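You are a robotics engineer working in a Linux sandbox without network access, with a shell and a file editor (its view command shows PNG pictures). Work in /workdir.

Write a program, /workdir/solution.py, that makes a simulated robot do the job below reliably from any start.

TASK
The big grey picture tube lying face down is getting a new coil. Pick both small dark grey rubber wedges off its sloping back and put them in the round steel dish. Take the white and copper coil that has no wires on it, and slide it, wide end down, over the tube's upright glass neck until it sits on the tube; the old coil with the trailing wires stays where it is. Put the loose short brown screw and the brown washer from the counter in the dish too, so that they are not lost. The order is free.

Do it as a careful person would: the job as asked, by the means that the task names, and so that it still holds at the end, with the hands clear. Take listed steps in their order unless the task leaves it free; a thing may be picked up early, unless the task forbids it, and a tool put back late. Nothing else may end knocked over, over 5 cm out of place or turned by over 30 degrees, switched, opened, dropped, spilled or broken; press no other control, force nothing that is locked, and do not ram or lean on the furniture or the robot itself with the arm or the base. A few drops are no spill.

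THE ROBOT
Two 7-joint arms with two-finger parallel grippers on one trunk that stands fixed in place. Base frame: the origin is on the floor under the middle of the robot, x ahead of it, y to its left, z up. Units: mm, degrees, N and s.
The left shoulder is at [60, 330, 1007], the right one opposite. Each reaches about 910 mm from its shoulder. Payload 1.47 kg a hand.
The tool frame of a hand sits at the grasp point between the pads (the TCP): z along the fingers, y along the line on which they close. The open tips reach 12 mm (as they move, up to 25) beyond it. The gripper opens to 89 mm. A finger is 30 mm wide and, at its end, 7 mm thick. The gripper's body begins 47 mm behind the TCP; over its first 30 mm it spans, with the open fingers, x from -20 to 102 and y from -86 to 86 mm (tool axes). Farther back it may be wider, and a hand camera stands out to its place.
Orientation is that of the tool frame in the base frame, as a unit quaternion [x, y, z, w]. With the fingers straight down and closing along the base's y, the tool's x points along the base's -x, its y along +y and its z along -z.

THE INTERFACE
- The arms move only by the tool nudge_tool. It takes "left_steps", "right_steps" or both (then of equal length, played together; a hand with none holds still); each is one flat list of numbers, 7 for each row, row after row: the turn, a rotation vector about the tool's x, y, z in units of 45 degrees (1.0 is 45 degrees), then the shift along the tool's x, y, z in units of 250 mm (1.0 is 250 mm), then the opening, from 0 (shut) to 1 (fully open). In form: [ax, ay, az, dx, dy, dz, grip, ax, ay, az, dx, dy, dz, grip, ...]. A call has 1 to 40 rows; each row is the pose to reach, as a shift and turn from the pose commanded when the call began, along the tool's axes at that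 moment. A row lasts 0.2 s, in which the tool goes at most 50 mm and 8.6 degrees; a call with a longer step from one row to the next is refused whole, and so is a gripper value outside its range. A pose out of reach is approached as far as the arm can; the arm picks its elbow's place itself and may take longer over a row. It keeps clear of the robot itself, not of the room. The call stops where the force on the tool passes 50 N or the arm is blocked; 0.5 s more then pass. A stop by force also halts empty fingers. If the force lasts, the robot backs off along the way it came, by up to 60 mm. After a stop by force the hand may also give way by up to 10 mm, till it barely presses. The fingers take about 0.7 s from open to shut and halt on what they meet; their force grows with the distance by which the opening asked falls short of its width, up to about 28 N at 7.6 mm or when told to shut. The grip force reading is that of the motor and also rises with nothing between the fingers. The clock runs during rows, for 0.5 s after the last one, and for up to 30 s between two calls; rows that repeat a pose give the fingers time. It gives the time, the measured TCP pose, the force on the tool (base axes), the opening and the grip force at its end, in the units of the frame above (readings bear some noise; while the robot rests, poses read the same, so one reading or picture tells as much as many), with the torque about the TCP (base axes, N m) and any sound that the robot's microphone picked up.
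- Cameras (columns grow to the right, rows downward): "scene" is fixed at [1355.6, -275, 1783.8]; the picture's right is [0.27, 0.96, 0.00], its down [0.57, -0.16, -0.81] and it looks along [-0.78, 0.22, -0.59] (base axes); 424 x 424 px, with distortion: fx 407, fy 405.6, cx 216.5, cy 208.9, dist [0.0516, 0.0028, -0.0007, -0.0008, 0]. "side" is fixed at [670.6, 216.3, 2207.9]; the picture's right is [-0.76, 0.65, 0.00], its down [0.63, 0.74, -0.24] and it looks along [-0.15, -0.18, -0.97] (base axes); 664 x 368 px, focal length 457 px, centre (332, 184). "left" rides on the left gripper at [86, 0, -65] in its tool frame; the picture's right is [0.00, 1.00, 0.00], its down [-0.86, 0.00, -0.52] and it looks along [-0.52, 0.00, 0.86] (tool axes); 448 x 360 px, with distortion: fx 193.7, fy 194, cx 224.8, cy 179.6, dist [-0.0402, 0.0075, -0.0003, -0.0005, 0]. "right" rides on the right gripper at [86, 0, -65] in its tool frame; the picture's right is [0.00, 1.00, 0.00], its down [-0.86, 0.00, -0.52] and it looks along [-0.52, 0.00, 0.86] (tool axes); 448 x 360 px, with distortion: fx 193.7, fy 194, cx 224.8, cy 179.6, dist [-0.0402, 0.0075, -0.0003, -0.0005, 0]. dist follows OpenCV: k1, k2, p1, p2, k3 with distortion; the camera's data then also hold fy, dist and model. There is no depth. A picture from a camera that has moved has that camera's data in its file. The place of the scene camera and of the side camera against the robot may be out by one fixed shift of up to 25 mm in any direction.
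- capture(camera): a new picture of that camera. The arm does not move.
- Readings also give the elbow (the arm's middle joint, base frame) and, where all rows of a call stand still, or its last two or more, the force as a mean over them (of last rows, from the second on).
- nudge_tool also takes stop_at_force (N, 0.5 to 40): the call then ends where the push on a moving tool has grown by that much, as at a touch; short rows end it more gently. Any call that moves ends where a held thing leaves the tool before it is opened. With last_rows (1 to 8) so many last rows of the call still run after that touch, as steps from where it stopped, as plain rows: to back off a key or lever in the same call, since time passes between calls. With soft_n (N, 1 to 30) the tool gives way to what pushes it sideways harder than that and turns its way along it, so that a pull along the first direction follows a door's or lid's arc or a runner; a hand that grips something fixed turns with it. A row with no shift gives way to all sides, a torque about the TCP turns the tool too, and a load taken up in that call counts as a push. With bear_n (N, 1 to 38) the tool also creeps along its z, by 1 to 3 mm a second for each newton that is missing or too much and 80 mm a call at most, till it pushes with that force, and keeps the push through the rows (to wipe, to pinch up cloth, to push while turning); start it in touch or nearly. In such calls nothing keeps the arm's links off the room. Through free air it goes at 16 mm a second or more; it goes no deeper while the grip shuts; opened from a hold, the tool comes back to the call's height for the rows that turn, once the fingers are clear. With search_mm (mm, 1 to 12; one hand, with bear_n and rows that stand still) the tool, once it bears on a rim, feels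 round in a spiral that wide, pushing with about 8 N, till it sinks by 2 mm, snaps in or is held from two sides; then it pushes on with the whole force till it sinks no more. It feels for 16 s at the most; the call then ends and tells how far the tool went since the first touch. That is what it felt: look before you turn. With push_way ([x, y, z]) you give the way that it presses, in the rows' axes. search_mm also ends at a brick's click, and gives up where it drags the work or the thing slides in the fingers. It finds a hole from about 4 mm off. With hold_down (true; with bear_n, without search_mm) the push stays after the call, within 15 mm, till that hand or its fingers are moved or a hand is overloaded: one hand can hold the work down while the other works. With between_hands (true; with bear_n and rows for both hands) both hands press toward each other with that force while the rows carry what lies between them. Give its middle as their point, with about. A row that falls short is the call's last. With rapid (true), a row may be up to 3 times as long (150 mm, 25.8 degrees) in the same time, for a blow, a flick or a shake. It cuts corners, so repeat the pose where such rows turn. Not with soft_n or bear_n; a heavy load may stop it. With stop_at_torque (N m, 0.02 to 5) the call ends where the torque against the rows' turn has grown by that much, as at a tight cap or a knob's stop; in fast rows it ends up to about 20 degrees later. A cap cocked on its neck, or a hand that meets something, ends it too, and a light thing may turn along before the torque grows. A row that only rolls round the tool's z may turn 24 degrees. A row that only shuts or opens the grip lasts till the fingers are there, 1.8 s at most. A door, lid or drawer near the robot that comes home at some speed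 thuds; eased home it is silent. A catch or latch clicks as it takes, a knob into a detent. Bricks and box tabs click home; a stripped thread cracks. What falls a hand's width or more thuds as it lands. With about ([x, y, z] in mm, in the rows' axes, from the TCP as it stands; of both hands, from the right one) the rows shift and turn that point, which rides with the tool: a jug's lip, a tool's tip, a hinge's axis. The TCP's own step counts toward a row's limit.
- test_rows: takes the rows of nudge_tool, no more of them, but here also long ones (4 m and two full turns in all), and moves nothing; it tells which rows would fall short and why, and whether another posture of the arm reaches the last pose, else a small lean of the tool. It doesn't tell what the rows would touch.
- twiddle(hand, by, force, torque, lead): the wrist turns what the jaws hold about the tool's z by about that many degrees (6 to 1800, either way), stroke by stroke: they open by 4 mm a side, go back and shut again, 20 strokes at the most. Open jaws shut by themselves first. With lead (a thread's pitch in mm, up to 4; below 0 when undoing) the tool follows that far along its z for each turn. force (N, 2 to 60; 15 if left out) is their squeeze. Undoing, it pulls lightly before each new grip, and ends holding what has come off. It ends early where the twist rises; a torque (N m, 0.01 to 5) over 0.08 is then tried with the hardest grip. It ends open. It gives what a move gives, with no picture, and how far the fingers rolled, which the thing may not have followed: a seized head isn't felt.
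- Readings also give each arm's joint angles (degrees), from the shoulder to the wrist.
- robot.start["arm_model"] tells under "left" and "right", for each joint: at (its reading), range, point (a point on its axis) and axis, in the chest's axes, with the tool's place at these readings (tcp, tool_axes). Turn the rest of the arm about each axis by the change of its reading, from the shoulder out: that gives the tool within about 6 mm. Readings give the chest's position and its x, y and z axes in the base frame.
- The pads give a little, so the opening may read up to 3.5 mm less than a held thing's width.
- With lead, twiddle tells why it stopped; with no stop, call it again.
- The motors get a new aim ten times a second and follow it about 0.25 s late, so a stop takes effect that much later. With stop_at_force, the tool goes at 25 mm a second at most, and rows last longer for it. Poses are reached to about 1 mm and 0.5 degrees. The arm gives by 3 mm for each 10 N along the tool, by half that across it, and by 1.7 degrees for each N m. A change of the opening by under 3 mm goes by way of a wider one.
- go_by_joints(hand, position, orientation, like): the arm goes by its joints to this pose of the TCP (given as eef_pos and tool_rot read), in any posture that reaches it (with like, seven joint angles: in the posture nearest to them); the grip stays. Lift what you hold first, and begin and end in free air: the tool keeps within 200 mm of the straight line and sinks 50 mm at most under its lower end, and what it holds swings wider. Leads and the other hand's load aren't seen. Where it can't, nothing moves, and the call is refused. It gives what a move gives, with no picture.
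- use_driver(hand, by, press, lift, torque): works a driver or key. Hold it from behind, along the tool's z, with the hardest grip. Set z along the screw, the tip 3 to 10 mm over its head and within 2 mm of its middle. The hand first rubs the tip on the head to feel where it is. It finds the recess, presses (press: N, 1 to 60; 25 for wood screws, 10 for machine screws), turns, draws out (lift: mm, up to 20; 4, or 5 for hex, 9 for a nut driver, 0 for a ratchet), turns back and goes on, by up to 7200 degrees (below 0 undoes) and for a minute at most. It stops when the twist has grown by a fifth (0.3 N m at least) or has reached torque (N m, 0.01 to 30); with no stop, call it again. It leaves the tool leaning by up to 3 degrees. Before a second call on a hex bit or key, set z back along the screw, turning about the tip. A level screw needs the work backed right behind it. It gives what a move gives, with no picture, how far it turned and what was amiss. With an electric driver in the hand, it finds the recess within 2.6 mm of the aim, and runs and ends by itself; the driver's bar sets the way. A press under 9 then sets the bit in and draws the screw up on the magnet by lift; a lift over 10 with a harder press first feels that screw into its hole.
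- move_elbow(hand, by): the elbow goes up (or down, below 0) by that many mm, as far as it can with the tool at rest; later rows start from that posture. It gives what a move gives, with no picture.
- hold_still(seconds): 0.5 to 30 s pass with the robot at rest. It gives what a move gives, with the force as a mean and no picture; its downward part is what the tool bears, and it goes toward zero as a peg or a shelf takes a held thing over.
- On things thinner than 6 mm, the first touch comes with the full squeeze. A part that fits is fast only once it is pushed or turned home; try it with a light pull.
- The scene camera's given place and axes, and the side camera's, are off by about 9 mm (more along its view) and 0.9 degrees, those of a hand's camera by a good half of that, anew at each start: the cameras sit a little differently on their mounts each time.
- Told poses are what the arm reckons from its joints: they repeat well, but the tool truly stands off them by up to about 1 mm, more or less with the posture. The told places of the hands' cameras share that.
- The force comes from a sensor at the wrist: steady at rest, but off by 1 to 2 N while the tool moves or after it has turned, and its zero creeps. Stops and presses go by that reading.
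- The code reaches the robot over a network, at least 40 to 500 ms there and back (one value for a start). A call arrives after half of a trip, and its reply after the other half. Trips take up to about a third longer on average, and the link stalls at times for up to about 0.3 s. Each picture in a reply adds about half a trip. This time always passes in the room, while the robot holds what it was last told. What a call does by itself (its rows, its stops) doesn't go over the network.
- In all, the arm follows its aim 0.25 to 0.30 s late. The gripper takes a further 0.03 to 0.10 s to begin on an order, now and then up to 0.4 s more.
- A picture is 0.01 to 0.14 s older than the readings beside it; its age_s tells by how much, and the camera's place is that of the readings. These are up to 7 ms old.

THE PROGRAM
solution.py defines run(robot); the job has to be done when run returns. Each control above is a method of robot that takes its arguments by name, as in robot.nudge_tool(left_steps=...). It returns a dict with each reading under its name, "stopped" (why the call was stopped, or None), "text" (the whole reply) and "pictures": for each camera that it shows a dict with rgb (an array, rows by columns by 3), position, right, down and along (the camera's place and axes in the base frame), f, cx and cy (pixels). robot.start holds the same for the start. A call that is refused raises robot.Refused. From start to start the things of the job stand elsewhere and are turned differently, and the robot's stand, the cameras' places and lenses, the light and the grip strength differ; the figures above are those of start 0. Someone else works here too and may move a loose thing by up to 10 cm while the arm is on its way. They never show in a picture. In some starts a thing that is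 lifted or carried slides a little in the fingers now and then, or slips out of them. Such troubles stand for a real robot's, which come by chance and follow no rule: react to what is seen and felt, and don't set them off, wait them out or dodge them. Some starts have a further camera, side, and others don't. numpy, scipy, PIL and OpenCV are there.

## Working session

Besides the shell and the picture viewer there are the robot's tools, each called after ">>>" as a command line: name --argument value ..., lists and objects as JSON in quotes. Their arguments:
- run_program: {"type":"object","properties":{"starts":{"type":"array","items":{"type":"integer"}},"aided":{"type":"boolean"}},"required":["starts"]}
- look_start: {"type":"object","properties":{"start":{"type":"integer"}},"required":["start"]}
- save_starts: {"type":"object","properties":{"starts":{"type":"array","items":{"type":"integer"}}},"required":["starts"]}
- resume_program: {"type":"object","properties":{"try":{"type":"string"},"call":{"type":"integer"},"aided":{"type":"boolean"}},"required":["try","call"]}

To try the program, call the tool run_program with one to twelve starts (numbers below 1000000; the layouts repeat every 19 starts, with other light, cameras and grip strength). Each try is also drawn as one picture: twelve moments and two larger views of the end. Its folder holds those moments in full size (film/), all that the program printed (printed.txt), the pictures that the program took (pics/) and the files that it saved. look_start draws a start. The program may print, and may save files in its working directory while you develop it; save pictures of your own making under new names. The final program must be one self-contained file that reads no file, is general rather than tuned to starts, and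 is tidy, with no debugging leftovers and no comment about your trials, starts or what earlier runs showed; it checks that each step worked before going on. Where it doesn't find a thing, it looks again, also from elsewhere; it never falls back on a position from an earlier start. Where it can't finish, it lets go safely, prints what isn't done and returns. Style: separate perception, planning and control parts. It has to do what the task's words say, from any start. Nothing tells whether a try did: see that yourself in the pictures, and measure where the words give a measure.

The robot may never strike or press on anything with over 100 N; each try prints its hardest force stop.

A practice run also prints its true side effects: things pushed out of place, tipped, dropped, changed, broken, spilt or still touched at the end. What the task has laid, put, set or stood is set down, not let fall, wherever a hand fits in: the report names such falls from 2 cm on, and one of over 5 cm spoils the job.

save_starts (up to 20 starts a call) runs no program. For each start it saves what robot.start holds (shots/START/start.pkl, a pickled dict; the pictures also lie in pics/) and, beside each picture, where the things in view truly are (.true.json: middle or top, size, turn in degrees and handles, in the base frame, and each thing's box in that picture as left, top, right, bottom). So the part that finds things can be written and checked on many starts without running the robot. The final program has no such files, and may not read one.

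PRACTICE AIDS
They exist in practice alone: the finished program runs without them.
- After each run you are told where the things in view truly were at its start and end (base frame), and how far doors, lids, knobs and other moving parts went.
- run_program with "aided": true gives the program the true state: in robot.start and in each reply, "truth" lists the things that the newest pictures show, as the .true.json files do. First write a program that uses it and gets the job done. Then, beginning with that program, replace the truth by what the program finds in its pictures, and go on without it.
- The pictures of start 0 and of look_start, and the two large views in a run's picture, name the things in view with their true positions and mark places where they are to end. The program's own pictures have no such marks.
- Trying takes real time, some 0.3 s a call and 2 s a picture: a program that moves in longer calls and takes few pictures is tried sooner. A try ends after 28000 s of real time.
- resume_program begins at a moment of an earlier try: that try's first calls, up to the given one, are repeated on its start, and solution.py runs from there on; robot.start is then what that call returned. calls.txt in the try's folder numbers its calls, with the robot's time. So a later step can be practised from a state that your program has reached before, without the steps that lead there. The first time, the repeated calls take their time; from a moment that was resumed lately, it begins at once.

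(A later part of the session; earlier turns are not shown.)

```bash
cd /workdir; mkdir -p dev; cat > dev/summ.py <<'E'
import json,glob,pickle,sys
for s in range(19):
    th={}
    d=pickle.load(open(f'shots/{s}/start.pkl','rb'))
    print('=== ',s,list(d['pictures']),'L',d['left_eef_pos'],d['left_tool_rot'],'R',d['right_eef_pos'],d['right_tool_rot'],d['chest position'], 'scene',d['pictures']['scene']['position'],d['pictures']['scene']['rgb'].shape,d['pictures']['left']['rgb'].shape,d['pictures']['left']['f'])
    for f in sorted(glob.glob(f'shots/{s}/pics/*.true.json')):
        c=f.split('_')[-1].split('.')[0]
        for t in json.load(open(f))['things']:
            k=(t['name'],tuple(t['centre']))
            th.setdefault(k,[t,[]])
            if 'box' in t: th[k][1].append(c)
    for k,(t,c) in sorted(th.items()):
        print('   ',k[0],[int(x) for x in t['centre']],t.get('size'),t.get('yaw'),t.get('tilt'),t.get('foot_top_z'),c)
E
python3 dev/summ.py
```

```text
===  0 ['scene', 'right', 'left', 'side'] L [433.6, 330.0, 1229.1] [0.001, 1.0, 0.001, 0.0] R [327.5, -330.5, 1229.0] [0.0, 1.0, 0.001, 0.0] [-0.1, -0.2, 1006.9] scene [1355.6 -275.  1783.8] (424, 424, 3) (360, 448, 3) 193.7
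    degaussing lead [725, 283, 1006] None None None None ['left', 'right', 'scene', 'side']
    enamel mug [520, -555, 940] [118.0, 86.0, 80.0] -180.0 0 [900.0, 980.0] ['right', 'scene', 'side']
    lid [640, -555, 1110] [32.0, 32.0, 13.0] -90.0 0 [1103.0, 1116.0] ['scene', 'side']
    picture tube [687, 246, 1066] [488.0, 431.0, 332.0] -90.0 0 [900.0, 1232.0] ['left', 'right', 'scene', 'side']
    rubber wedge [573, 277, 1050] [42.0, 19.0, 14.0] 163.0 17 [1037.0, 1063.0] ['left', 'scene', 'side']
    rubber wedge [626, 166, 1052] [42.0, 19.0, 13.0] -112.0 11 [1041.0, 1062.0] ['left', 'right', 'scene', 'side']
    spare yoke [817, -90, 955] [146.0, 144.0, 110.0] -86.0 0 [900.0, 1009.0] ['left', 'right', 'scene', 'side']
    steel parts dish [619, -139, 921] [150.0, 146.0, 42.0] -92.0 0 [900.0, 942.0] ['left', 'right', 'scene', 'side']
    tube screw [636, -439, 911] [21.0, 21.0, 22.0] -169.0 0 [900.0, 922.0] ['right', 'scene', 'side']
    tube washer [483, -455, 901] [26.0, 26.0, 3.0] -43.0 0 [900.0, 903.0] ['right', 'scene', 'side']
===  1 ['scene', 'right', 'left', 'side'] L [327.2, 330.9, 1229.3] [0.0, 1.0, 0.0, 0.001] R [327.2, -329.9, 1229.3] [0.0, 1.0, -0.001, 0.0] [-0.1, 0.0, 1006.9] scene [1194.9 -673.7 2195.3] (424, 424, 3) (360, 448, 3) 193.7
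    degaussing lead [675, 333, 1006] None None None None ['left', 'right', 'scene', 'side']
    enamel mug [470, -505, 940] [118.0, 86.0, 80.0] -180.0 0 [900.0, 980.0] ['right', 'scene', 'side']
    kettle lid [478, -655, 1037] [98.0, 98.0, 37.0] 180.0 0 [1019.0, 1056.0] ['right', 'scene', 'side']
    lid [590, -505, 1110] [32.0, 32.0, 13.0] -90.0 0 [1103.0, 1116.0] ['scene', 'side']
    picture tube [637, 296, 1066] [488.0, 431.0, 332.0] -90.0 0 [900.0, 1232.0] ['left', 'right', 'scene', 'side']
    rubber wedge [523, 327, 1050] [42.0, 19.0, 14.0] 163.0 17 [1037.0, 1063.0] ['left', 'scene', 'side']
    rubber wedge [576, 216, 1052] [42.0, 19.0, 13.0] -112.0 11 [1041.0, 1062.0] ['left', 'scene', 'side']
    spare yoke [786, -89, 955] [146.0, 144.0, 110.0] 146.0 0 [900.0, 1009.0] ['left', 'right', 'scene', 'side']
    steel parts dish [521, -96, 921] [150.0, 146.0, 42.0] 86.0 0 [900.0, 942.0] ['left', 'right', 'scene', 'side']
    stove kettle [495, -655, 1012] [232.0, 199.0, 224.0] 180.0 0 [900.0, 1124.0] ['right', 'scene', 'side']
    tube screw [484, -394, 911] [21.0, 21.0, 22.0] 101.0 0 [900.0, 922.0] ['right', 'scene', 'side']
    tube washer [564, -422, 901] [26.0, 26.0, 3.0] 97.0 0 [900.0, 903.0] ['right', 'scene', 'side']
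    water bottle [590, -505, 1006] [64.0, 64.0, 213.0] -90.0 0 [900.0, 1113.0] ['right', 'scene', 'side']
===  2 ['scene', 'right', 'left', 'side'] L [327.1, 329.7, 1229.6] [0.0, 1.0, -0.002, 0.001] R [327.9, -330.2, 1229.1] [0.002, 1.0, -0.001, 0.001] [0.1, 0.1, 1007.0] scene [ 434.4 -719.8 1734. ] (424, 424, 3) (360, 448, 3) 193.7
    enamel mug [520, -455, 940] [118.0, 86.0, 80.0] -180.0 0 [900.0, 980.0] ['right', 'scene', 'side']
    kettle lid [528, -605, 1037] [98.0, 98.0, 37.0] 180.0 0 [1019.0, 1056.0] ['right', 'side']
    lid [640, -455, 1110] [32.0, 32.0, 13.0] -90.0 0 [1103.0, 1116.0] ['right', 'scene', 'side']
    picture tube [687, 346, 1066] [488.0, 431.0, 332.0] -90.0 0 [900.0, 1232.0] ['left', 'right', 'scene', 'side']
    rubber wedge [573, 377, 1050] [42.0, 19.0, 14.0] 163.0 17 [1037.0, 1063.0] ['left', 'scene', 'side']
    rubber wedge [626, 266, 1052] [42.0, 19.0, 13.0] -112.0 11 [1041.0, 1062.0] ['left', 'scene', 'side']
    spare yoke [721, -131, 955] [146.0, 144.0, 110.0] 35.0 0 [900.0, 1009.0] ['left', 'right', 'scene', 'side']
    steel parts dish [501, -1, 921] [150.0, 146.0, 42.0] 178.0 0 [900.0, 942.0] ['left', 'right', 'scene', 'side']
    stove kettle [545, -605, 1012] [232.0, 199.0, 224.0] 180.0 0 [900.0, 1124.0] ['right', 'side']
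    tube screw [672, -336, 911] [21.0, 21.0, 22.0] -118.0 0 [900.0, 922.0] ['left', 'right', 'scene', 'side']
    tube washer [575, -213, 901] [26.0, 26.0, 3.0] 46.0 0 [900.0, 903.0] ['left', 'right', 'scene', 'side']
    water bottle [640, -455, 1006] [64.0, 64.0, 213.0] -90.0 0 [900.0, 1113.0] ['right', 'scene', 'side']
===  3 ['scene', 'right', 'left', 'side'] L [433.8, 329.6, 1229.4] [0.0, 1.0, 0.0, 0.0] R [327.3, -330.0, 1229.4] [0.0, 1.0, 0.0, 0.0] [0.1, -0.0, 1006.8] scene [1199.2  346.8 1956.3] (424, 424, 3) (360, 448, 3) 193.7
    degaussing lead [775, 233, 1006] None None None None ['left', 'scene', 'side']
    picture tube [737, 196, 1066] [488.0, 431.0, 332.0] -90.0 0 [900.0, 1232.0] ['left', 'right', 'scene', 'side']
    rubber wedge [623, 227, 1050] [42.0, 19.0, 14.0] 163.0 17 [1037.0, 1063.0] ['left', 'scene', 'side']
    rubber wedge [676, 116, 1052] [42.0, 19.0, 13.0] -112.0 11 [1041.0, 1062.0] ['left', 'right', 'scene', 'side']
    spare yoke [893, -213, 955] [146.0, 144.0, 110.0] 108.0 0 [900.0, 1009.0] ['left', 'right', 'scene', 'side']
    steel parts dish [586, -299, 921] [150.0, 146.0, 42.0] 67.0 0 [900.0, 942.0] ['left', 'right', 'scene', 'side']
    tube screw [572, -479, 911] [21.0, 21.0, 22.0] -106.0 0 [900.0, 922.0] ['right', 'scene', 'side']
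    tube washer [700, -313, 901] [26.0, 26.0, 3.0] 69.0 0 [900.0, 903.0] ['left', 'scene', 'side']
===  4 ['scene', 'right', 'left', 'side'] L [326.9, 330.4, 1229.3] [-0.001, 1.0, 0.0, 0.0] R [327.1, -330.2, 1229.4] [0.0, 1.0, 0.0, 0.0] [0.0, 0.3, 1007.2] scene [1241.3 -531.7 1729.4] (424, 424, 3) (360, 448, 3) 193.7
    enamel mug [520, -555, 940] [118.0, 86.0, 80.0] -180.0 0 [900.0, 980.0] ['right', 'scene', 'side']
    lid [640, -555, 1110] [32.0, 32.0, 13.0] -90.0 0 [1103.0, 1116.0] ['scene', 'side']
    picture tube [687, 246, 1066] [488.0, 431.0, 332.0] -90.0 0 [900.0, 1232.0] ['left', 'right', 'scene', 'side']
    rubber wedge [573, 277, 1050] [42.0, 19.0, 14.0] 163.0 17 [1037.0, 1063.0] ['left', 'scene', 'side']
    rubber wedge [626, 166, 1052] [42.0, 19.0, 13.0] -112.0 11 [1041.0, 1062.0] ['left', 'right', 'scene', 'side']
    spare yoke [847, -127, 955] [146.0, 144.0, 110.0] 158.0 0 [900.0, 1009.0] ['left', 'right', 'scene', 'side']
    steel parts dish [494, -238, 921] [150.0, 146.0, 42.0] 60.0 0 [900.0, 942.0] ['left', 'right', 'scene', 'side']
    tube screw [631, -322, 911] [21.0, 21.0, 22.0] 62.0 0 [900.0, 922.0] ['left', 'right', 'scene', 'side']
    tube washer [561, -427, 901] [26.0, 26.0, 3.0] -60.0 0 [900.0, 903.0] ['right', 'scene', 'side']
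===  5 ['scene', 'right', 'left', 'side'] L [327.0, 329.8, 1229.7] [0.0, 1.0, 0.0, 0.0] R [327.1, -330.0, 1229.5] [0.0, 1.0, 0.0, 0.0] [0.0, -0.1, 1006.8] scene [ 742.4  724.2 1927.8] (424, 424, 3) (360, 448, 3) 193.7
    enamel mug [520, -505, 940] [118.0, 86.0, 80.0] -180.0 0 [900.0, 980.0] ['right', 'scene', 'side']
    kettle lid [528, -655, 1037] [98.0, 98.0, 37.0] 180.0 0 [1019.0, 1056.0] ['right', 'scene', 'side']
    lid [640, -505, 1110] [32.0, 32.0, 13.0] -90.0 0 [1103.0, 1116.0] ['right', 'scene', 'side']
    picture tube [687, 296, 1066] [488.0, 431.0, 332.0] -90.0 0 [900.0, 1232.0] ['left', 'right', 'scene', 'side']
    rubber wedge [573, 327, 1050] [42.0, 19.0, 14.0] 163.0 17 [1037.0, 1063.0] ['left', 'scene', 'side']
    rubber wedge [626, 216, 1052] [42.0, 19.0, 13.0] -112.0 11 [1041.0, 1062.0] ['left', 'scene', 'side']
    spare yoke [798, -48, 955] [146.0, 144.0, 110.0] -11.0 0 [900.0, 1009.0] ['left', 'right', 'scene', 'side']
    steel parts dish [497, -81, 921] [150.0, 146.0, 42.0] 111.0 0 [900.0, 942.0] ['left', 'right', 'scene', 'side']
    tube screw [632, 21, 911] [21.0, 21.0, 22.0] 141.0 0 [900.0, 922.0] ['right', 'scene', 'side']
    tube washer [542, -295, 901] [26.0, 26.0, 3.0] -17.0 0 [900.0, 903.0] ['left', 'right', 'scene', 'side']
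    water bottle [640, -505, 1006] [64.0, 64.0, 213.0] -90.0 0 [900.0, 1113.0] ['right', 'scene', 'side']
===  6 ['scene', 'right', 'left', 'side'] L [433.6, 329.6, 1229.6] [0.0, 1.0, 0.0, 0.0] R [327.2, -330.2, 1229.2] [0.0, 1.0, 0.0, 0.0] [0.0, -0.1, 1007.0] scene [1116.5 -768.7 2167.6] (424, 424, 3) (360, 448, 3) 193.7
    degaussing lead [725, 283, 1006] None None None None ['left', 'right', 'scene', 'side']
    enamel mug [520, -555, 940] [118.0, 86.0, 80.0] -180.0 0 [900.0, 980.0] ['right', 'scene', 'side']
    lid [640, -555, 1110] [32.0, 32.0, 13.0] -90.0 0 [1103.0, 1116.0] ['scene', 'side']
    picture tube [687, 246, 1066] [488.0, 431.0, 332.0] -90.0 0 [900.0, 1232.0] ['left', 'right', 'scene', 'side']
    rubber wedge [573, 277, 1050] [42.0, 19.0, 14.0] 163.0 17 [1037.0, 1063.0] ['left', 'scene', 'side']
    rubber wedge [626, 166, 1052] [42.0, 19.0, 13.0] -112.0 11 [1041.0, 1062.0] ['left', 'right', 'scene', 'side']
    spare yoke [758, -143, 955] [146.0, 144.0, 110.0] -37.0 0 [900.0, 1009.0] ['left', 'right', 'scene', 'side']
    steel parts dish [497, -130, 921] [150.0, 146.0, 42.0] 163.0 0 [900.0, 942.0] ['left', 'right', 'scene', 'side']
    tube screw [489, -443, 911] [21.0, 21.0, 22.0] 63.0 0 [900.0, 922.0] ['right', 'scene', 'side']
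    tube washer [593, -316, 901] [26.0, 26.0, 3.0] 92.0 0 [900.0, 903.0] ['right', 'scene', 'side']
===  7 ['scene', 'right', 'left', 'side'] L [433.5, 329.5, 1229.5] [0.002, 1.0, 0.0, 0.0] R [327.1, -329.8, 1229.1] [0.0, 1.0, 0.0, 0.0] [0.0, -0.0, 1006.9] scene [1433.9 -318.9 1750.5] (424, 424, 3) (360, 448, 3) 193.7
    degaussing lead [775, 233, 1006] None None None None ['left', 'scene', 'side']
    picture tube [737, 196, 1066] [488.0, 431.0, 332.0] -90.0 0 [900.0, 1232.0] ['left', 'right', 'scene', 'side']
    rubber wedge [623, 227, 1050] [42.0, 19.0, 14.0] 163.0 17 [1037.0, 1063.0] ['left', 'scene', 'side']
    rubber wedge [676, 116, 1052] [42.0, 19.0, 13.0] -112.0 11 [1041.0, 1062.0] ['right', 'scene', 'side']
    spare yoke [876, -162, 955] [146.0, 144.0, 110.0] -145.0 0 [900.0, 1009.0] ['left', 'right', 'scene', 'side']
    steel parts dish [626, -190, 921] [150.0, 146.0, 42.0] 79.0 0 [900.0, 942.0] ['left', 'right', 'scene', 'side']
    tube screw [540, -478, 911] [21.0, 21.0, 22.0] -77.0 0 [900.0, 922.0] ['right', 'scene', 'side']
    tube washer [605, -412, 901] [26.0, 26.0, 3.0] 101.0 0 [900.0, 903.0] ['right', 'scene', 'side']
===  8 ['scene', 'right', 'left', 'side'] L [327.1, 330.5, 1229.4] [0.0, 1.0, 0.0, 0.0] R [327.2, -330.1, 1229.1] [0.0, 1.0, 0.0, 0.0] [0.2, 0.1, 1007.0] scene [1210.2 -501.3 1739.3] (424, 424, 3) (360, 448, 3) 193.7
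    lid [690, -555, 1110] [32.0, 32.0, 13.0] -90.0 0 [1103.0, 1116.0] ['scene', 'side']
    picture tube [737, 246, 1066] [488.0, 431.0, 332.0] -90.0 0 [900.0, 1232.0] ['left', 'right', 'scene', 'side']
    rubber wedge [623, 277, 1050] [42.0, 19.0, 14.0] 163.0 17 [1037.0, 1063.0] ['left', 'scene', 'side']
    rubber wedge [676, 166, 1052] [42.0, 19.0, 13.0] -112.0 11 [1041.0, 1062.0] ['left', 'right', 'scene', 'side']
    spare yoke [752, -221, 955] [146.0, 144.0, 110.0] -82.0 0 [900.0, 1009.0] ['left', 'right', 'scene', 'side']
    steel parts dish [550, -212, 921] [150.0, 146.0, 42.0] 58.0 0 [900.0, 942.0] ['left', 'right', 'scene', 'side']
    tube screw [542, -363, 911] [21.0, 21.0, 22.0] -50.0 0 [900.0, 922.0] ['right', 'scene', 'side']
    tube washer [712, -329, 901] [26.0, 26.0, 3.0] -24.0 0 [900.0, 903.0] ['left', 'right', 'scene', 'side']
===  9 ['scene', 'right', 'left', 'side'] L [326.9, 330.4, 1229.8] [0.001, 1.0, 0.0, 0.002] R [327.0, -330.0, 1229.1] [0.0, 1.0, 0.0, -0.001] [-0.1, 0.1, 1007.2] scene [1154.7 -105.3 2012. ] (424, 424, 3) (360, 448, 3) 193.7
    enamel mug [520, -505, 940] [118.0, 86.0, 80.0] -180.0 0 [900.0, 980.0] ['right', 'scene', 'side']
    kettle lid [528, -655, 1037] [98.0, 98.0, 37.0] 180.0 0 [1019.0, 1056.0] ['right', 'side']
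    lid [640, -505, 1110] [32.0, 32.0, 13.0] -90.0 0 [1103.0, 1116.0] ['side']
    picture tube [687, 296, 1066] [488.0, 431.0, 332.0] -90.0 0 [900.0, 1232.0] ['left', 'right', 'scene', 'side']
    rubber wedge [573, 327, 1050] [42.0, 19.0, 14.0] 163.0 17 [1037.0, 1063.0] ['left', 'scene', 'side']
    rubber wedge [626, 216, 1052] [42.0, 19.0, 13.0] -112.0 11 [1041.0, 1062.0] ['left', 'scene', 'side']
    spare yoke [820, -46, 955] [146.0, 144.0, 110.0] 95.0 0 [900.0, 1009.0] ['left', 'right', 'scene', 'side']
    steel parts dish [502, -76, 921] [150.0, 146.0, 42.0] 67.0 0 [900.0, 942.0] ['left', 'right', 'scene', 'side']
    tube screw [655, -226, 911] [21.0, 21.0, 22.0] 157.0 0 [900.0, 922.0] ['left', 'right', 'scene', 'side']
    tube washer [662, -357, 901] [26.0, 26.0, 3.0] 148.0 0 [900.0, 903.0] ['left', 'right', 'scene', 'side']
    water bottle [640, -505, 1006] [64.0, 64.0, 213.0] -90.0 0 [900.0, 1113.0] ['right', 'scene', 'side']
===  10 ['scene', 'right', 'left', 'side'] L [433.6, 329.9, 1229.3] [0.0, 1.0, 0.001, 0.0] R [327.6, -329.8, 1228.9] [-0.001, 1.0, 0.001, 0.0] [0.1, -0.1, 1006.9] scene [1132.4 -563.6 1787.3] (424, 424, 3) (360, 448, 3) 193.7
    degaussing lead [725, 283, 1006] None None None None ['left', 'right', 'scene', 'side']
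    enamel mug [520, -555, 940] [118.0, 86.0, 80.0] -180.0 0 [900.0, 980.0] ['right', 'scene', 'side']
    lid [640, -555, 1110] [32.0, 32.0, 13.0] -90.0 0 [1103.0, 1116.0] ['scene', 'side']
    picture tube [687, 246, 1066] [488.0, 431.0, 332.0] -90.0 0 [900.0, 1232.0] ['left', 'right', 'scene', 'side']
    rubber wedge [573, 277, 1050] [42.0, 19.0, 14.0] 163.0 17 [1037.0, 1063.0] ['left', 'scene', 'side']
    rubber wedge [626, 166, 1052] [42.0, 19.0, 13.0] -112.0 11 [1041.0, 1062.0] ['left', 'right', 'scene', 'side']
    spare yoke [838, -119, 955] [146.0, 144.0, 110.0] 62.0 0 [900.0, 1009.0] ['left', 'right', 'scene', 'side']
    steel parts dish [537, -135, 921] [150.0, 146.0, 42.0] -86.0 0 [900.0, 942.0] ['left', 'right', 'scene', 'side']
    tube screw [654, -406, 911] [21.0, 21.0, 22.0] -69.0 0 [900.0, 922.0] ['right', 'scene', 'side']
    tube washer [605, -303, 901] [26.0, 26.0, 3.0] 18.0 0 [900.0, 903.0] ['right', 'scene', 'side']
===  11 ['scene', 'right', 'left', 'side'] L [326.8, 330.7, 1229.6] [0.0, 1.0, -0.001, 0.0] R [326.5, -330.2, 1229.7] [0.0, 1.0, 0.002, -0.001] [0.0, -0.1, 1007.0] scene [1093.1 -592.4 2275. ] (424, 424, 3) (360, 448, 3) 193.7
    enamel mug [570, -505, 940] [118.0, 86.0, 80.0] -180.0 0 [900.0, 980.0] ['right', 'scene', 'side']
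    lid [690, -505, 1110] [32.0, 32.0, 13.0] -90.0 0 [1103.0, 1116.0] ['right', 'scene', 'side']
    picture tube [737, 296, 1066] [488.0, 431.0, 332.0] -90.0 0 [900.0, 1232.0] ['left', 'right', 'scene', 'side']
    rubber wedge [623, 327, 1050] [42.0, 19.0, 14.0] 163.0 17 [1037.0, 1063.0] ['left', 'scene', 'side']
    rubber wedge [676, 216, 1052] [42.0, 19.0, 13.0] -112.0 11 [1041.0, 1062.0] ['left', 'right', 'scene', 'side']
    spare yoke [871, -70, 955] [146.0, 144.0, 110.0] -179.0 0 [900.0, 1009.0] ['left', 'right', 'scene', 'side']
    steel parts dish [612, -61, 921] [150.0, 146.0, 42.0] -180.0 0 [900.0, 942.0] ['left', 'right', 'scene', 'side']
    tube screw [541, -355, 911] [21.0, 21.0, 22.0] -68.0 0 [900.0, 922.0] ['right', 'scene', 'side']
    tube washer [613, -179, 901] [26.0, 26.0, 3.0] -64.0 0 [900.0, 903.0] ['left', 'right', 'scene', 'side']
===  12 ['scene', 'right', 'left', 'side'] L [327.2, 330.7, 1229.5] [-0.001, 1.0, 0.0, 0.0] R [326.6, -329.9, 1229.7] [-0.001, 1.0, 0.0, 0.001] [-0.1, -0.1, 1007.0] scene [ 834.2 -594.1 1910.2] (424, 424, 3) (360, 448, 3) 193.7
    lid [690, -555, 1110] [32.0, 32.0, 13.0] -90.0 0 [1103.0, 1116.0] ['right', 'side']
    picture tube [737, 246, 1066] [488.0, 431.0, 332.0] -90.0 0 [900.0, 1232.0] ['left', 'right', 'scene', 'side']
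    rubber wedge [623, 277, 1050] [42.0, 19.0, 14.0] 163.0 17 [1037.0, 1063.0] ['left', 'scene', 'side']
    rubber wedge [676, 166, 1052] [42.0, 19.0, 13.0] -112.0 11 [1041.0, 1062.0] ['left', 'right', 'scene', 'side']
    spare yoke [891, -97, 955] [146.0, 144.0, 110.0] 0.0 0 [900.0, 1009.0] ['left', 'right', 'scene', 'side']
    steel parts dish [633, -117, 921] [150.0, 146.0, 42.0] 118.0 0 [900.0, 942.0] ['left', 'right', 'scene', 'side']
    tube screw [717, -308, 911] [21.0, 21.0, 22.0] 137.0 0 [900.0, 922.0] ['left', 'right', 'scene', 'side']
    tube washer [582, -354, 901] [26.0, 26.0, 3.0] -142.0 0 [900.0, 903.0] ['right', 'scene', 'side']
===  13 ['scene', 'right', 'left', 'side'] L [327.2, 330.1, 1229.4] [-0.001, 1.0, 0.0, 0.0] R [327.6, -330.2, 1229.2] [0.0, 1.0, -0.001, 0.001] [0.0, -0.0, 1006.9] scene [ 439.7  648.9 1949.5] (424, 424, 3) (360, 448, 3) 193.7
    lid [690, -555, 1110] [32.0, 32.0, 13.0] -90.0 0 [1103.0, 1116.0] ['scene', 'side']
    picture tube [737, 246, 1066] [488.0, 431.0, 332.0] -90.0 0 [900.0, 1232.0] ['left', 'right', 'scene', 'side']
    rubber wedge [623, 277, 1050] [42.0, 19.0, 14.0] 163.0 17 [1037.0, 1063.0] ['left', 'scene', 'side']
    rubber wedge [676, 166, 1052] [42.0, 19.0, 13.0] -112.0 11 [1041.0, 1062.0] ['left', 'right', 'scene', 'side']
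    spare yoke [837, -160, 955] [146.0, 144.0, 110.0] 107.0 0 [900.0, 1009.0] ['left', 'right', 'scene', 'side']
    steel parts dish [566, -233, 921] [150.0, 146.0, 42.0] -58.0 0 [900.0, 942.0] ['left', 'right', 'scene', 'side']
    tube screw [622, -384, 911] [21.0, 21.0, 22.0] 50.0 0 [900.0, 922.0] ['right', 'scene', 'side']
    tube washer [690, -130, 901] [26.0, 26.0, 3.0] -3.0 0 [900.0, 903.0] ['left', 'right', 'scene', 'side']
===  14 ['scene', 'right', 'left', 'side'] L [327.2, 330.7, 1230.0] [0.001, 1.0, -0.002, 0.001] R [327.3, -330.2, 1229.5] [0.0, 1.0, 0.0, 0.0] [0.0, -0.1, 1006.9] scene [1137.  -158.5 2052.5] (424, 424, 3) (360, 448, 3) 193.7
    enamel mug [520, -555, 940] [118.0, 86.0, 80.0] -180.0 0 [900.0, 980.0] ['right', 'scene', 'side']
    lid [640, -555, 1110] [32.0, 32.0, 13.0] -90.0 0 [1103.0, 1116.0] ['scene', 'side']
    picture tube [687, 246, 1066] [488.0, 431.0, 332.0] -90.0 0 [900.0, 1232.0] ['left', 'right', 'scene', 'side']
    rubber wedge [573, 277, 1050] [42.0, 19.0, 14.0] 163.0 17 [1037.0, 1063.0] ['left', 'scene', 'side']
    rubber wedge [626, 166, 1052] [42.0, 19.0, 13.0] -112.0 11 [1041.0, 1062.0] ['left', 'right', 'scene', 'side']
    spare yoke [764, -154, 955] [146.0, 144.0, 110.0] 164.0 0 [900.0, 1009.0] ['left', 'right', 'scene', 'side']
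    steel parts dish [486, -153, 921] [150.0, 146.0, 42.0] 170.0 0 [900.0, 942.0] ['left', 'right', 'scene', 'side']
    tube screw [614, -350, 911] [21.0, 21.0, 22.0] 105.0 0 [900.0, 922.0] ['right', 'scene', 'side']
    tube washer [493, -474, 901] [26.0, 26.0, 3.0] 137.0 0 [900.0, 903.0] ['right', 'scene', 'side']
===  15 ['scene', 'right', 'left', 'side'] L [327.1, 330.2, 1229.7] [0.0, 1.0, -0.001, 0.001] R [326.9, -329.4, 1229.4] [-0.001, 1.0, 0.0, 0.0] [-0.0, 0.1, 1007.0] scene [1318.  -308.  1844.7] (424, 424, 3) (360, 448, 3) 193.7
    enamel mug [520, -555, 940] [118.0, 86.0, 80.0] -180.0 0 [900.0, 980.0] ['right', 'scene', 'side']
    lid [640, -555, 1110] [32.0, 32.0, 13.0] -90.0 0 [1103.0, 1116.0] ['scene', 'side']
    picture tube [687, 246, 1066] [488.0, 431.0, 332.0] -90.0 0 [900.0, 1232.0] ['left', 'right', 'scene', 'side']
    rubber wedge [573, 277, 1050] [42.0, 19.0, 14.0] 163.0 17 [1037.0, 1063.0] ['left', 'scene', 'side']
    rubber wedge [626, 166, 1052] [42.0, 19.0, 13.0] -112.0 11 [1041.0, 1062.0] ['left', 'right', 'scene', 'side']
    spare yoke [721, -106, 955] [146.0, 144.0, 110.0] -74.0 0 [900.0, 1009.0] ['left', 'right', 'scene', 'side']
    steel parts dish [510, -124, 921] [150.0, 146.0, 42.0] -178.0 0 [900.0, 942.0] ['left', 'right', 'scene', 'side']
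    tube screw [543, -339, 911] [21.0, 21.0, 22.0] -136.0 0 [900.0, 922.0] ['right', 'scene', 'side']
    tube washer [499, -479, 901] [26.0, 26.0, 3.0] -178.0 0 [900.0, 903.0] ['right', 'scene', 'side']
===  16 ['scene', 'right', 'left', 'side'] L [326.7, 330.4, 1229.0] [0.002, 1.0, -0.001, -0.001] R [326.8, -329.8, 1229.2] [0.0, 1.0, 0.0, 0.0] [0.0, 0.0, 1007.0] scene [1646.6   98.6 1976.6] (424, 424, 3) (360, 448, 3) 193.7
    lid [640, -605, 1110] [32.0, 32.0, 13.0] -90.0 0 [1103.0, 1116.0] ['side']
    picture tube [687, 196, 1066] [488.0, 431.0, 332.0] -90.0 0 [900.0, 1232.0] ['left', 'right', 'scene', 'side']
    rubber wedge [573, 227, 1050] [42.0, 19.0, 14.0] 163.0 17 [1037.0, 1063.0] ['left', 'scene', 'side']
    rubber wedge [626, 116, 1052] [42.0, 19.0, 13.0] -112.0 11 [1041.0, 1062.0] ['right', 'scene', 'side']
    spare yoke [720, -195, 955] [146.0, 144.0, 110.0] -101.0 0 [900.0, 1009.0] ['left', 'right', 'scene', 'side']
    steel parts dish [505, -166, 921] [150.0, 146.0, 42.0] 29.0 0 [900.0, 942.0] ['left', 'right', 'scene', 'side']
    tube screw [582, -436, 911] [21.0, 21.0, 22.0] -121.0 0 [900.0, 922.0] ['right', 'scene', 'side']
    tube washer [498, -357, 901] [26.0, 26.0, 3.0] 59.0 0 [900.0, 903.0] ['right', 'scene', 'side']
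===  17 ['scene', 'right', 'left', 'side'] L [327.0, 329.9, 1229.8] [0.0, 1.0, 0.001, 0.001] R [327.1, -330.2, 1229.5] [0.0, 1.0, 0.0, 0.0] [-0.1, 0.1, 1007.1] scene [ 774.3  671.8 1992.8] (424, 424, 3) (360, 448, 3) 193.7
    enamel mug [520, -505, 940] [118.0, 86.0, 80.0] -180.0 0 [900.0, 980.0] ['right', 'scene', 'side']
    kettle lid [528, -655, 1037] [98.0, 98.0, 37.0] 180.0 0 [1019.0, 1056.0] ['right', 'scene', 'side']
    lid [640, -505, 1110] [32.0, 32.0, 13.0] -90.0 0 [1103.0, 1116.0] ['right', 'scene', 'side']
    picture tube [687, 296, 1066] [488.0, 431.0, 332.0] -90.0 0 [900.0, 1232.0] ['left', 'right', 'scene', 'side']
    rubber wedge [573, 327, 1050] [42.0, 19.0, 14.0] 163.0 17 [1037.0, 1063.0] ['left', 'scene', 'side']
    rubber wedge [626, 216, 1052] [42.0, 19.0, 13.0] -112.0 11 [1041.0, 1062.0] ['left', 'scene', 'side']
    spare yoke [852, -130, 955] [146.0, 144.0, 110.0] -177.0 0 [900.0, 1009.0] ['left', 'right', 'scene', 'side']
    steel parts dish [518, -63, 921] [150.0, 146.0, 42.0] 109.0 0 [900.0, 942.0] ['left', 'right', 'scene', 'side']
    tube screw [690, -358, 911] [21.0, 21.0, 22.0] 33.0 0 [900.0, 922.0] ['left', 'right', 'scene', 'side']
    tube washer [461, -204, 901] [26.0, 26.0, 3.0] 146.0 0 [900.0, 903.0] ['left', 'right', 'scene', 'side']
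    water bottle [640, -505, 1006] [64.0, 64.0, 213.0] -90.0 0 [900.0, 1113.0] ['right', 'scene', 'side']
===  18 ['scene', 'right', 'left', 'side'] L [327.1, 330.0, 1229.6] [0.0, 1.0, 0.0, 0.001] R [327.2, -329.7, 1229.2] [0.0, 1.0, -0.001, -0.001] [0.3, 0.2, 1006.9] scene [ 541.3 -826.9 1719.1] (424, 424, 3) (360, 448, 3) 193.7
    lid [690, -555, 1110] [32.0, 32.0, 13.0] -90.0 0 [1103.0, 1116.0] ['scene', 'side']
    picture tube [737, 246, 1066] [488.0, 431.0, 332.0] -90.0 0 [900.0, 1232.0] ['left', 'right', 'scene', 'side']
    rubber wedge [623, 277, 1050] [42.0, 19.0, 14.0] 163.0 17 [1037.0, 1063.0] ['left', 'scene', 'side']
    rubber wedge [676, 166, 1052] [42.0, 19.0, 13.0] -112.0 11 [1041.0, 1062.0] ['left', 'right', 'scene', 'side']
    spare yoke [788, -197, 955] [146.0, 144.0, 110.0] -56.0 0 [900.0, 1009.0] ['left', 'right', 'scene', 'side']
    steel parts dish [555, -127, 921] [150.0, 146.0, 42.0] -153.0 0 [900.0, 942.0] ['left', 'right', 'scene', 'side']
    tube screw [587, -438, 911] [21.0, 21.0, 22.0] -56.0 0 [900.0, 922.0] ['right', 'scene', 'side']
    tube washer [646, -327, 901] [26.0, 26.0, 3.0] 98.0 0 [900.0, 903.0] ['left', 'right', 'scene', 'side']
```

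```bash
cd /workdir; cat > dev/up.py <<'E'
import sys,cv2,numpy as np
# usage: up.py out scale ncols files...
out=sys.argv[1]; sc=float(sys.argv[2]); nc=int(sys.argv[3])
ims=[cv2.resize(cv2.imread(f),None,fx=sc,fy=sc,interpolation=cv2.INTER_CUBIC if sc>=1 else cv2.INTER_AREA) for f in sys.argv[4:]]
H=max(i.shape[0] for i in ims);W=max(i.shape[1] for i in ims)
nr=(len(ims)+nc-1)//nc
M=np.zeros((nr*H,nc*W,3),np.uint8)
for k,i in enumerate(ims):
    i=i.copy(); cv2.putText(i,'/'.join(sys.argv[4+k].split('/')[-3:]),(4,14),0,0.45,(0,255,255),1)
    M[k//nc*H:k//nc*H+i.shape[0],k%nc*W:k%nc*W+i.shape[1]]=i
cv2.imwrite(out,M)
E
python3 dev/up.py pics/a.png 2 2 shots/0/pics/000_{scene,side,left,right}.png; python3 dev/up.py pics/b.png 2 2 shots/2/pics/000_{scene,side,left,right}.png
```

```text
(no output)
```

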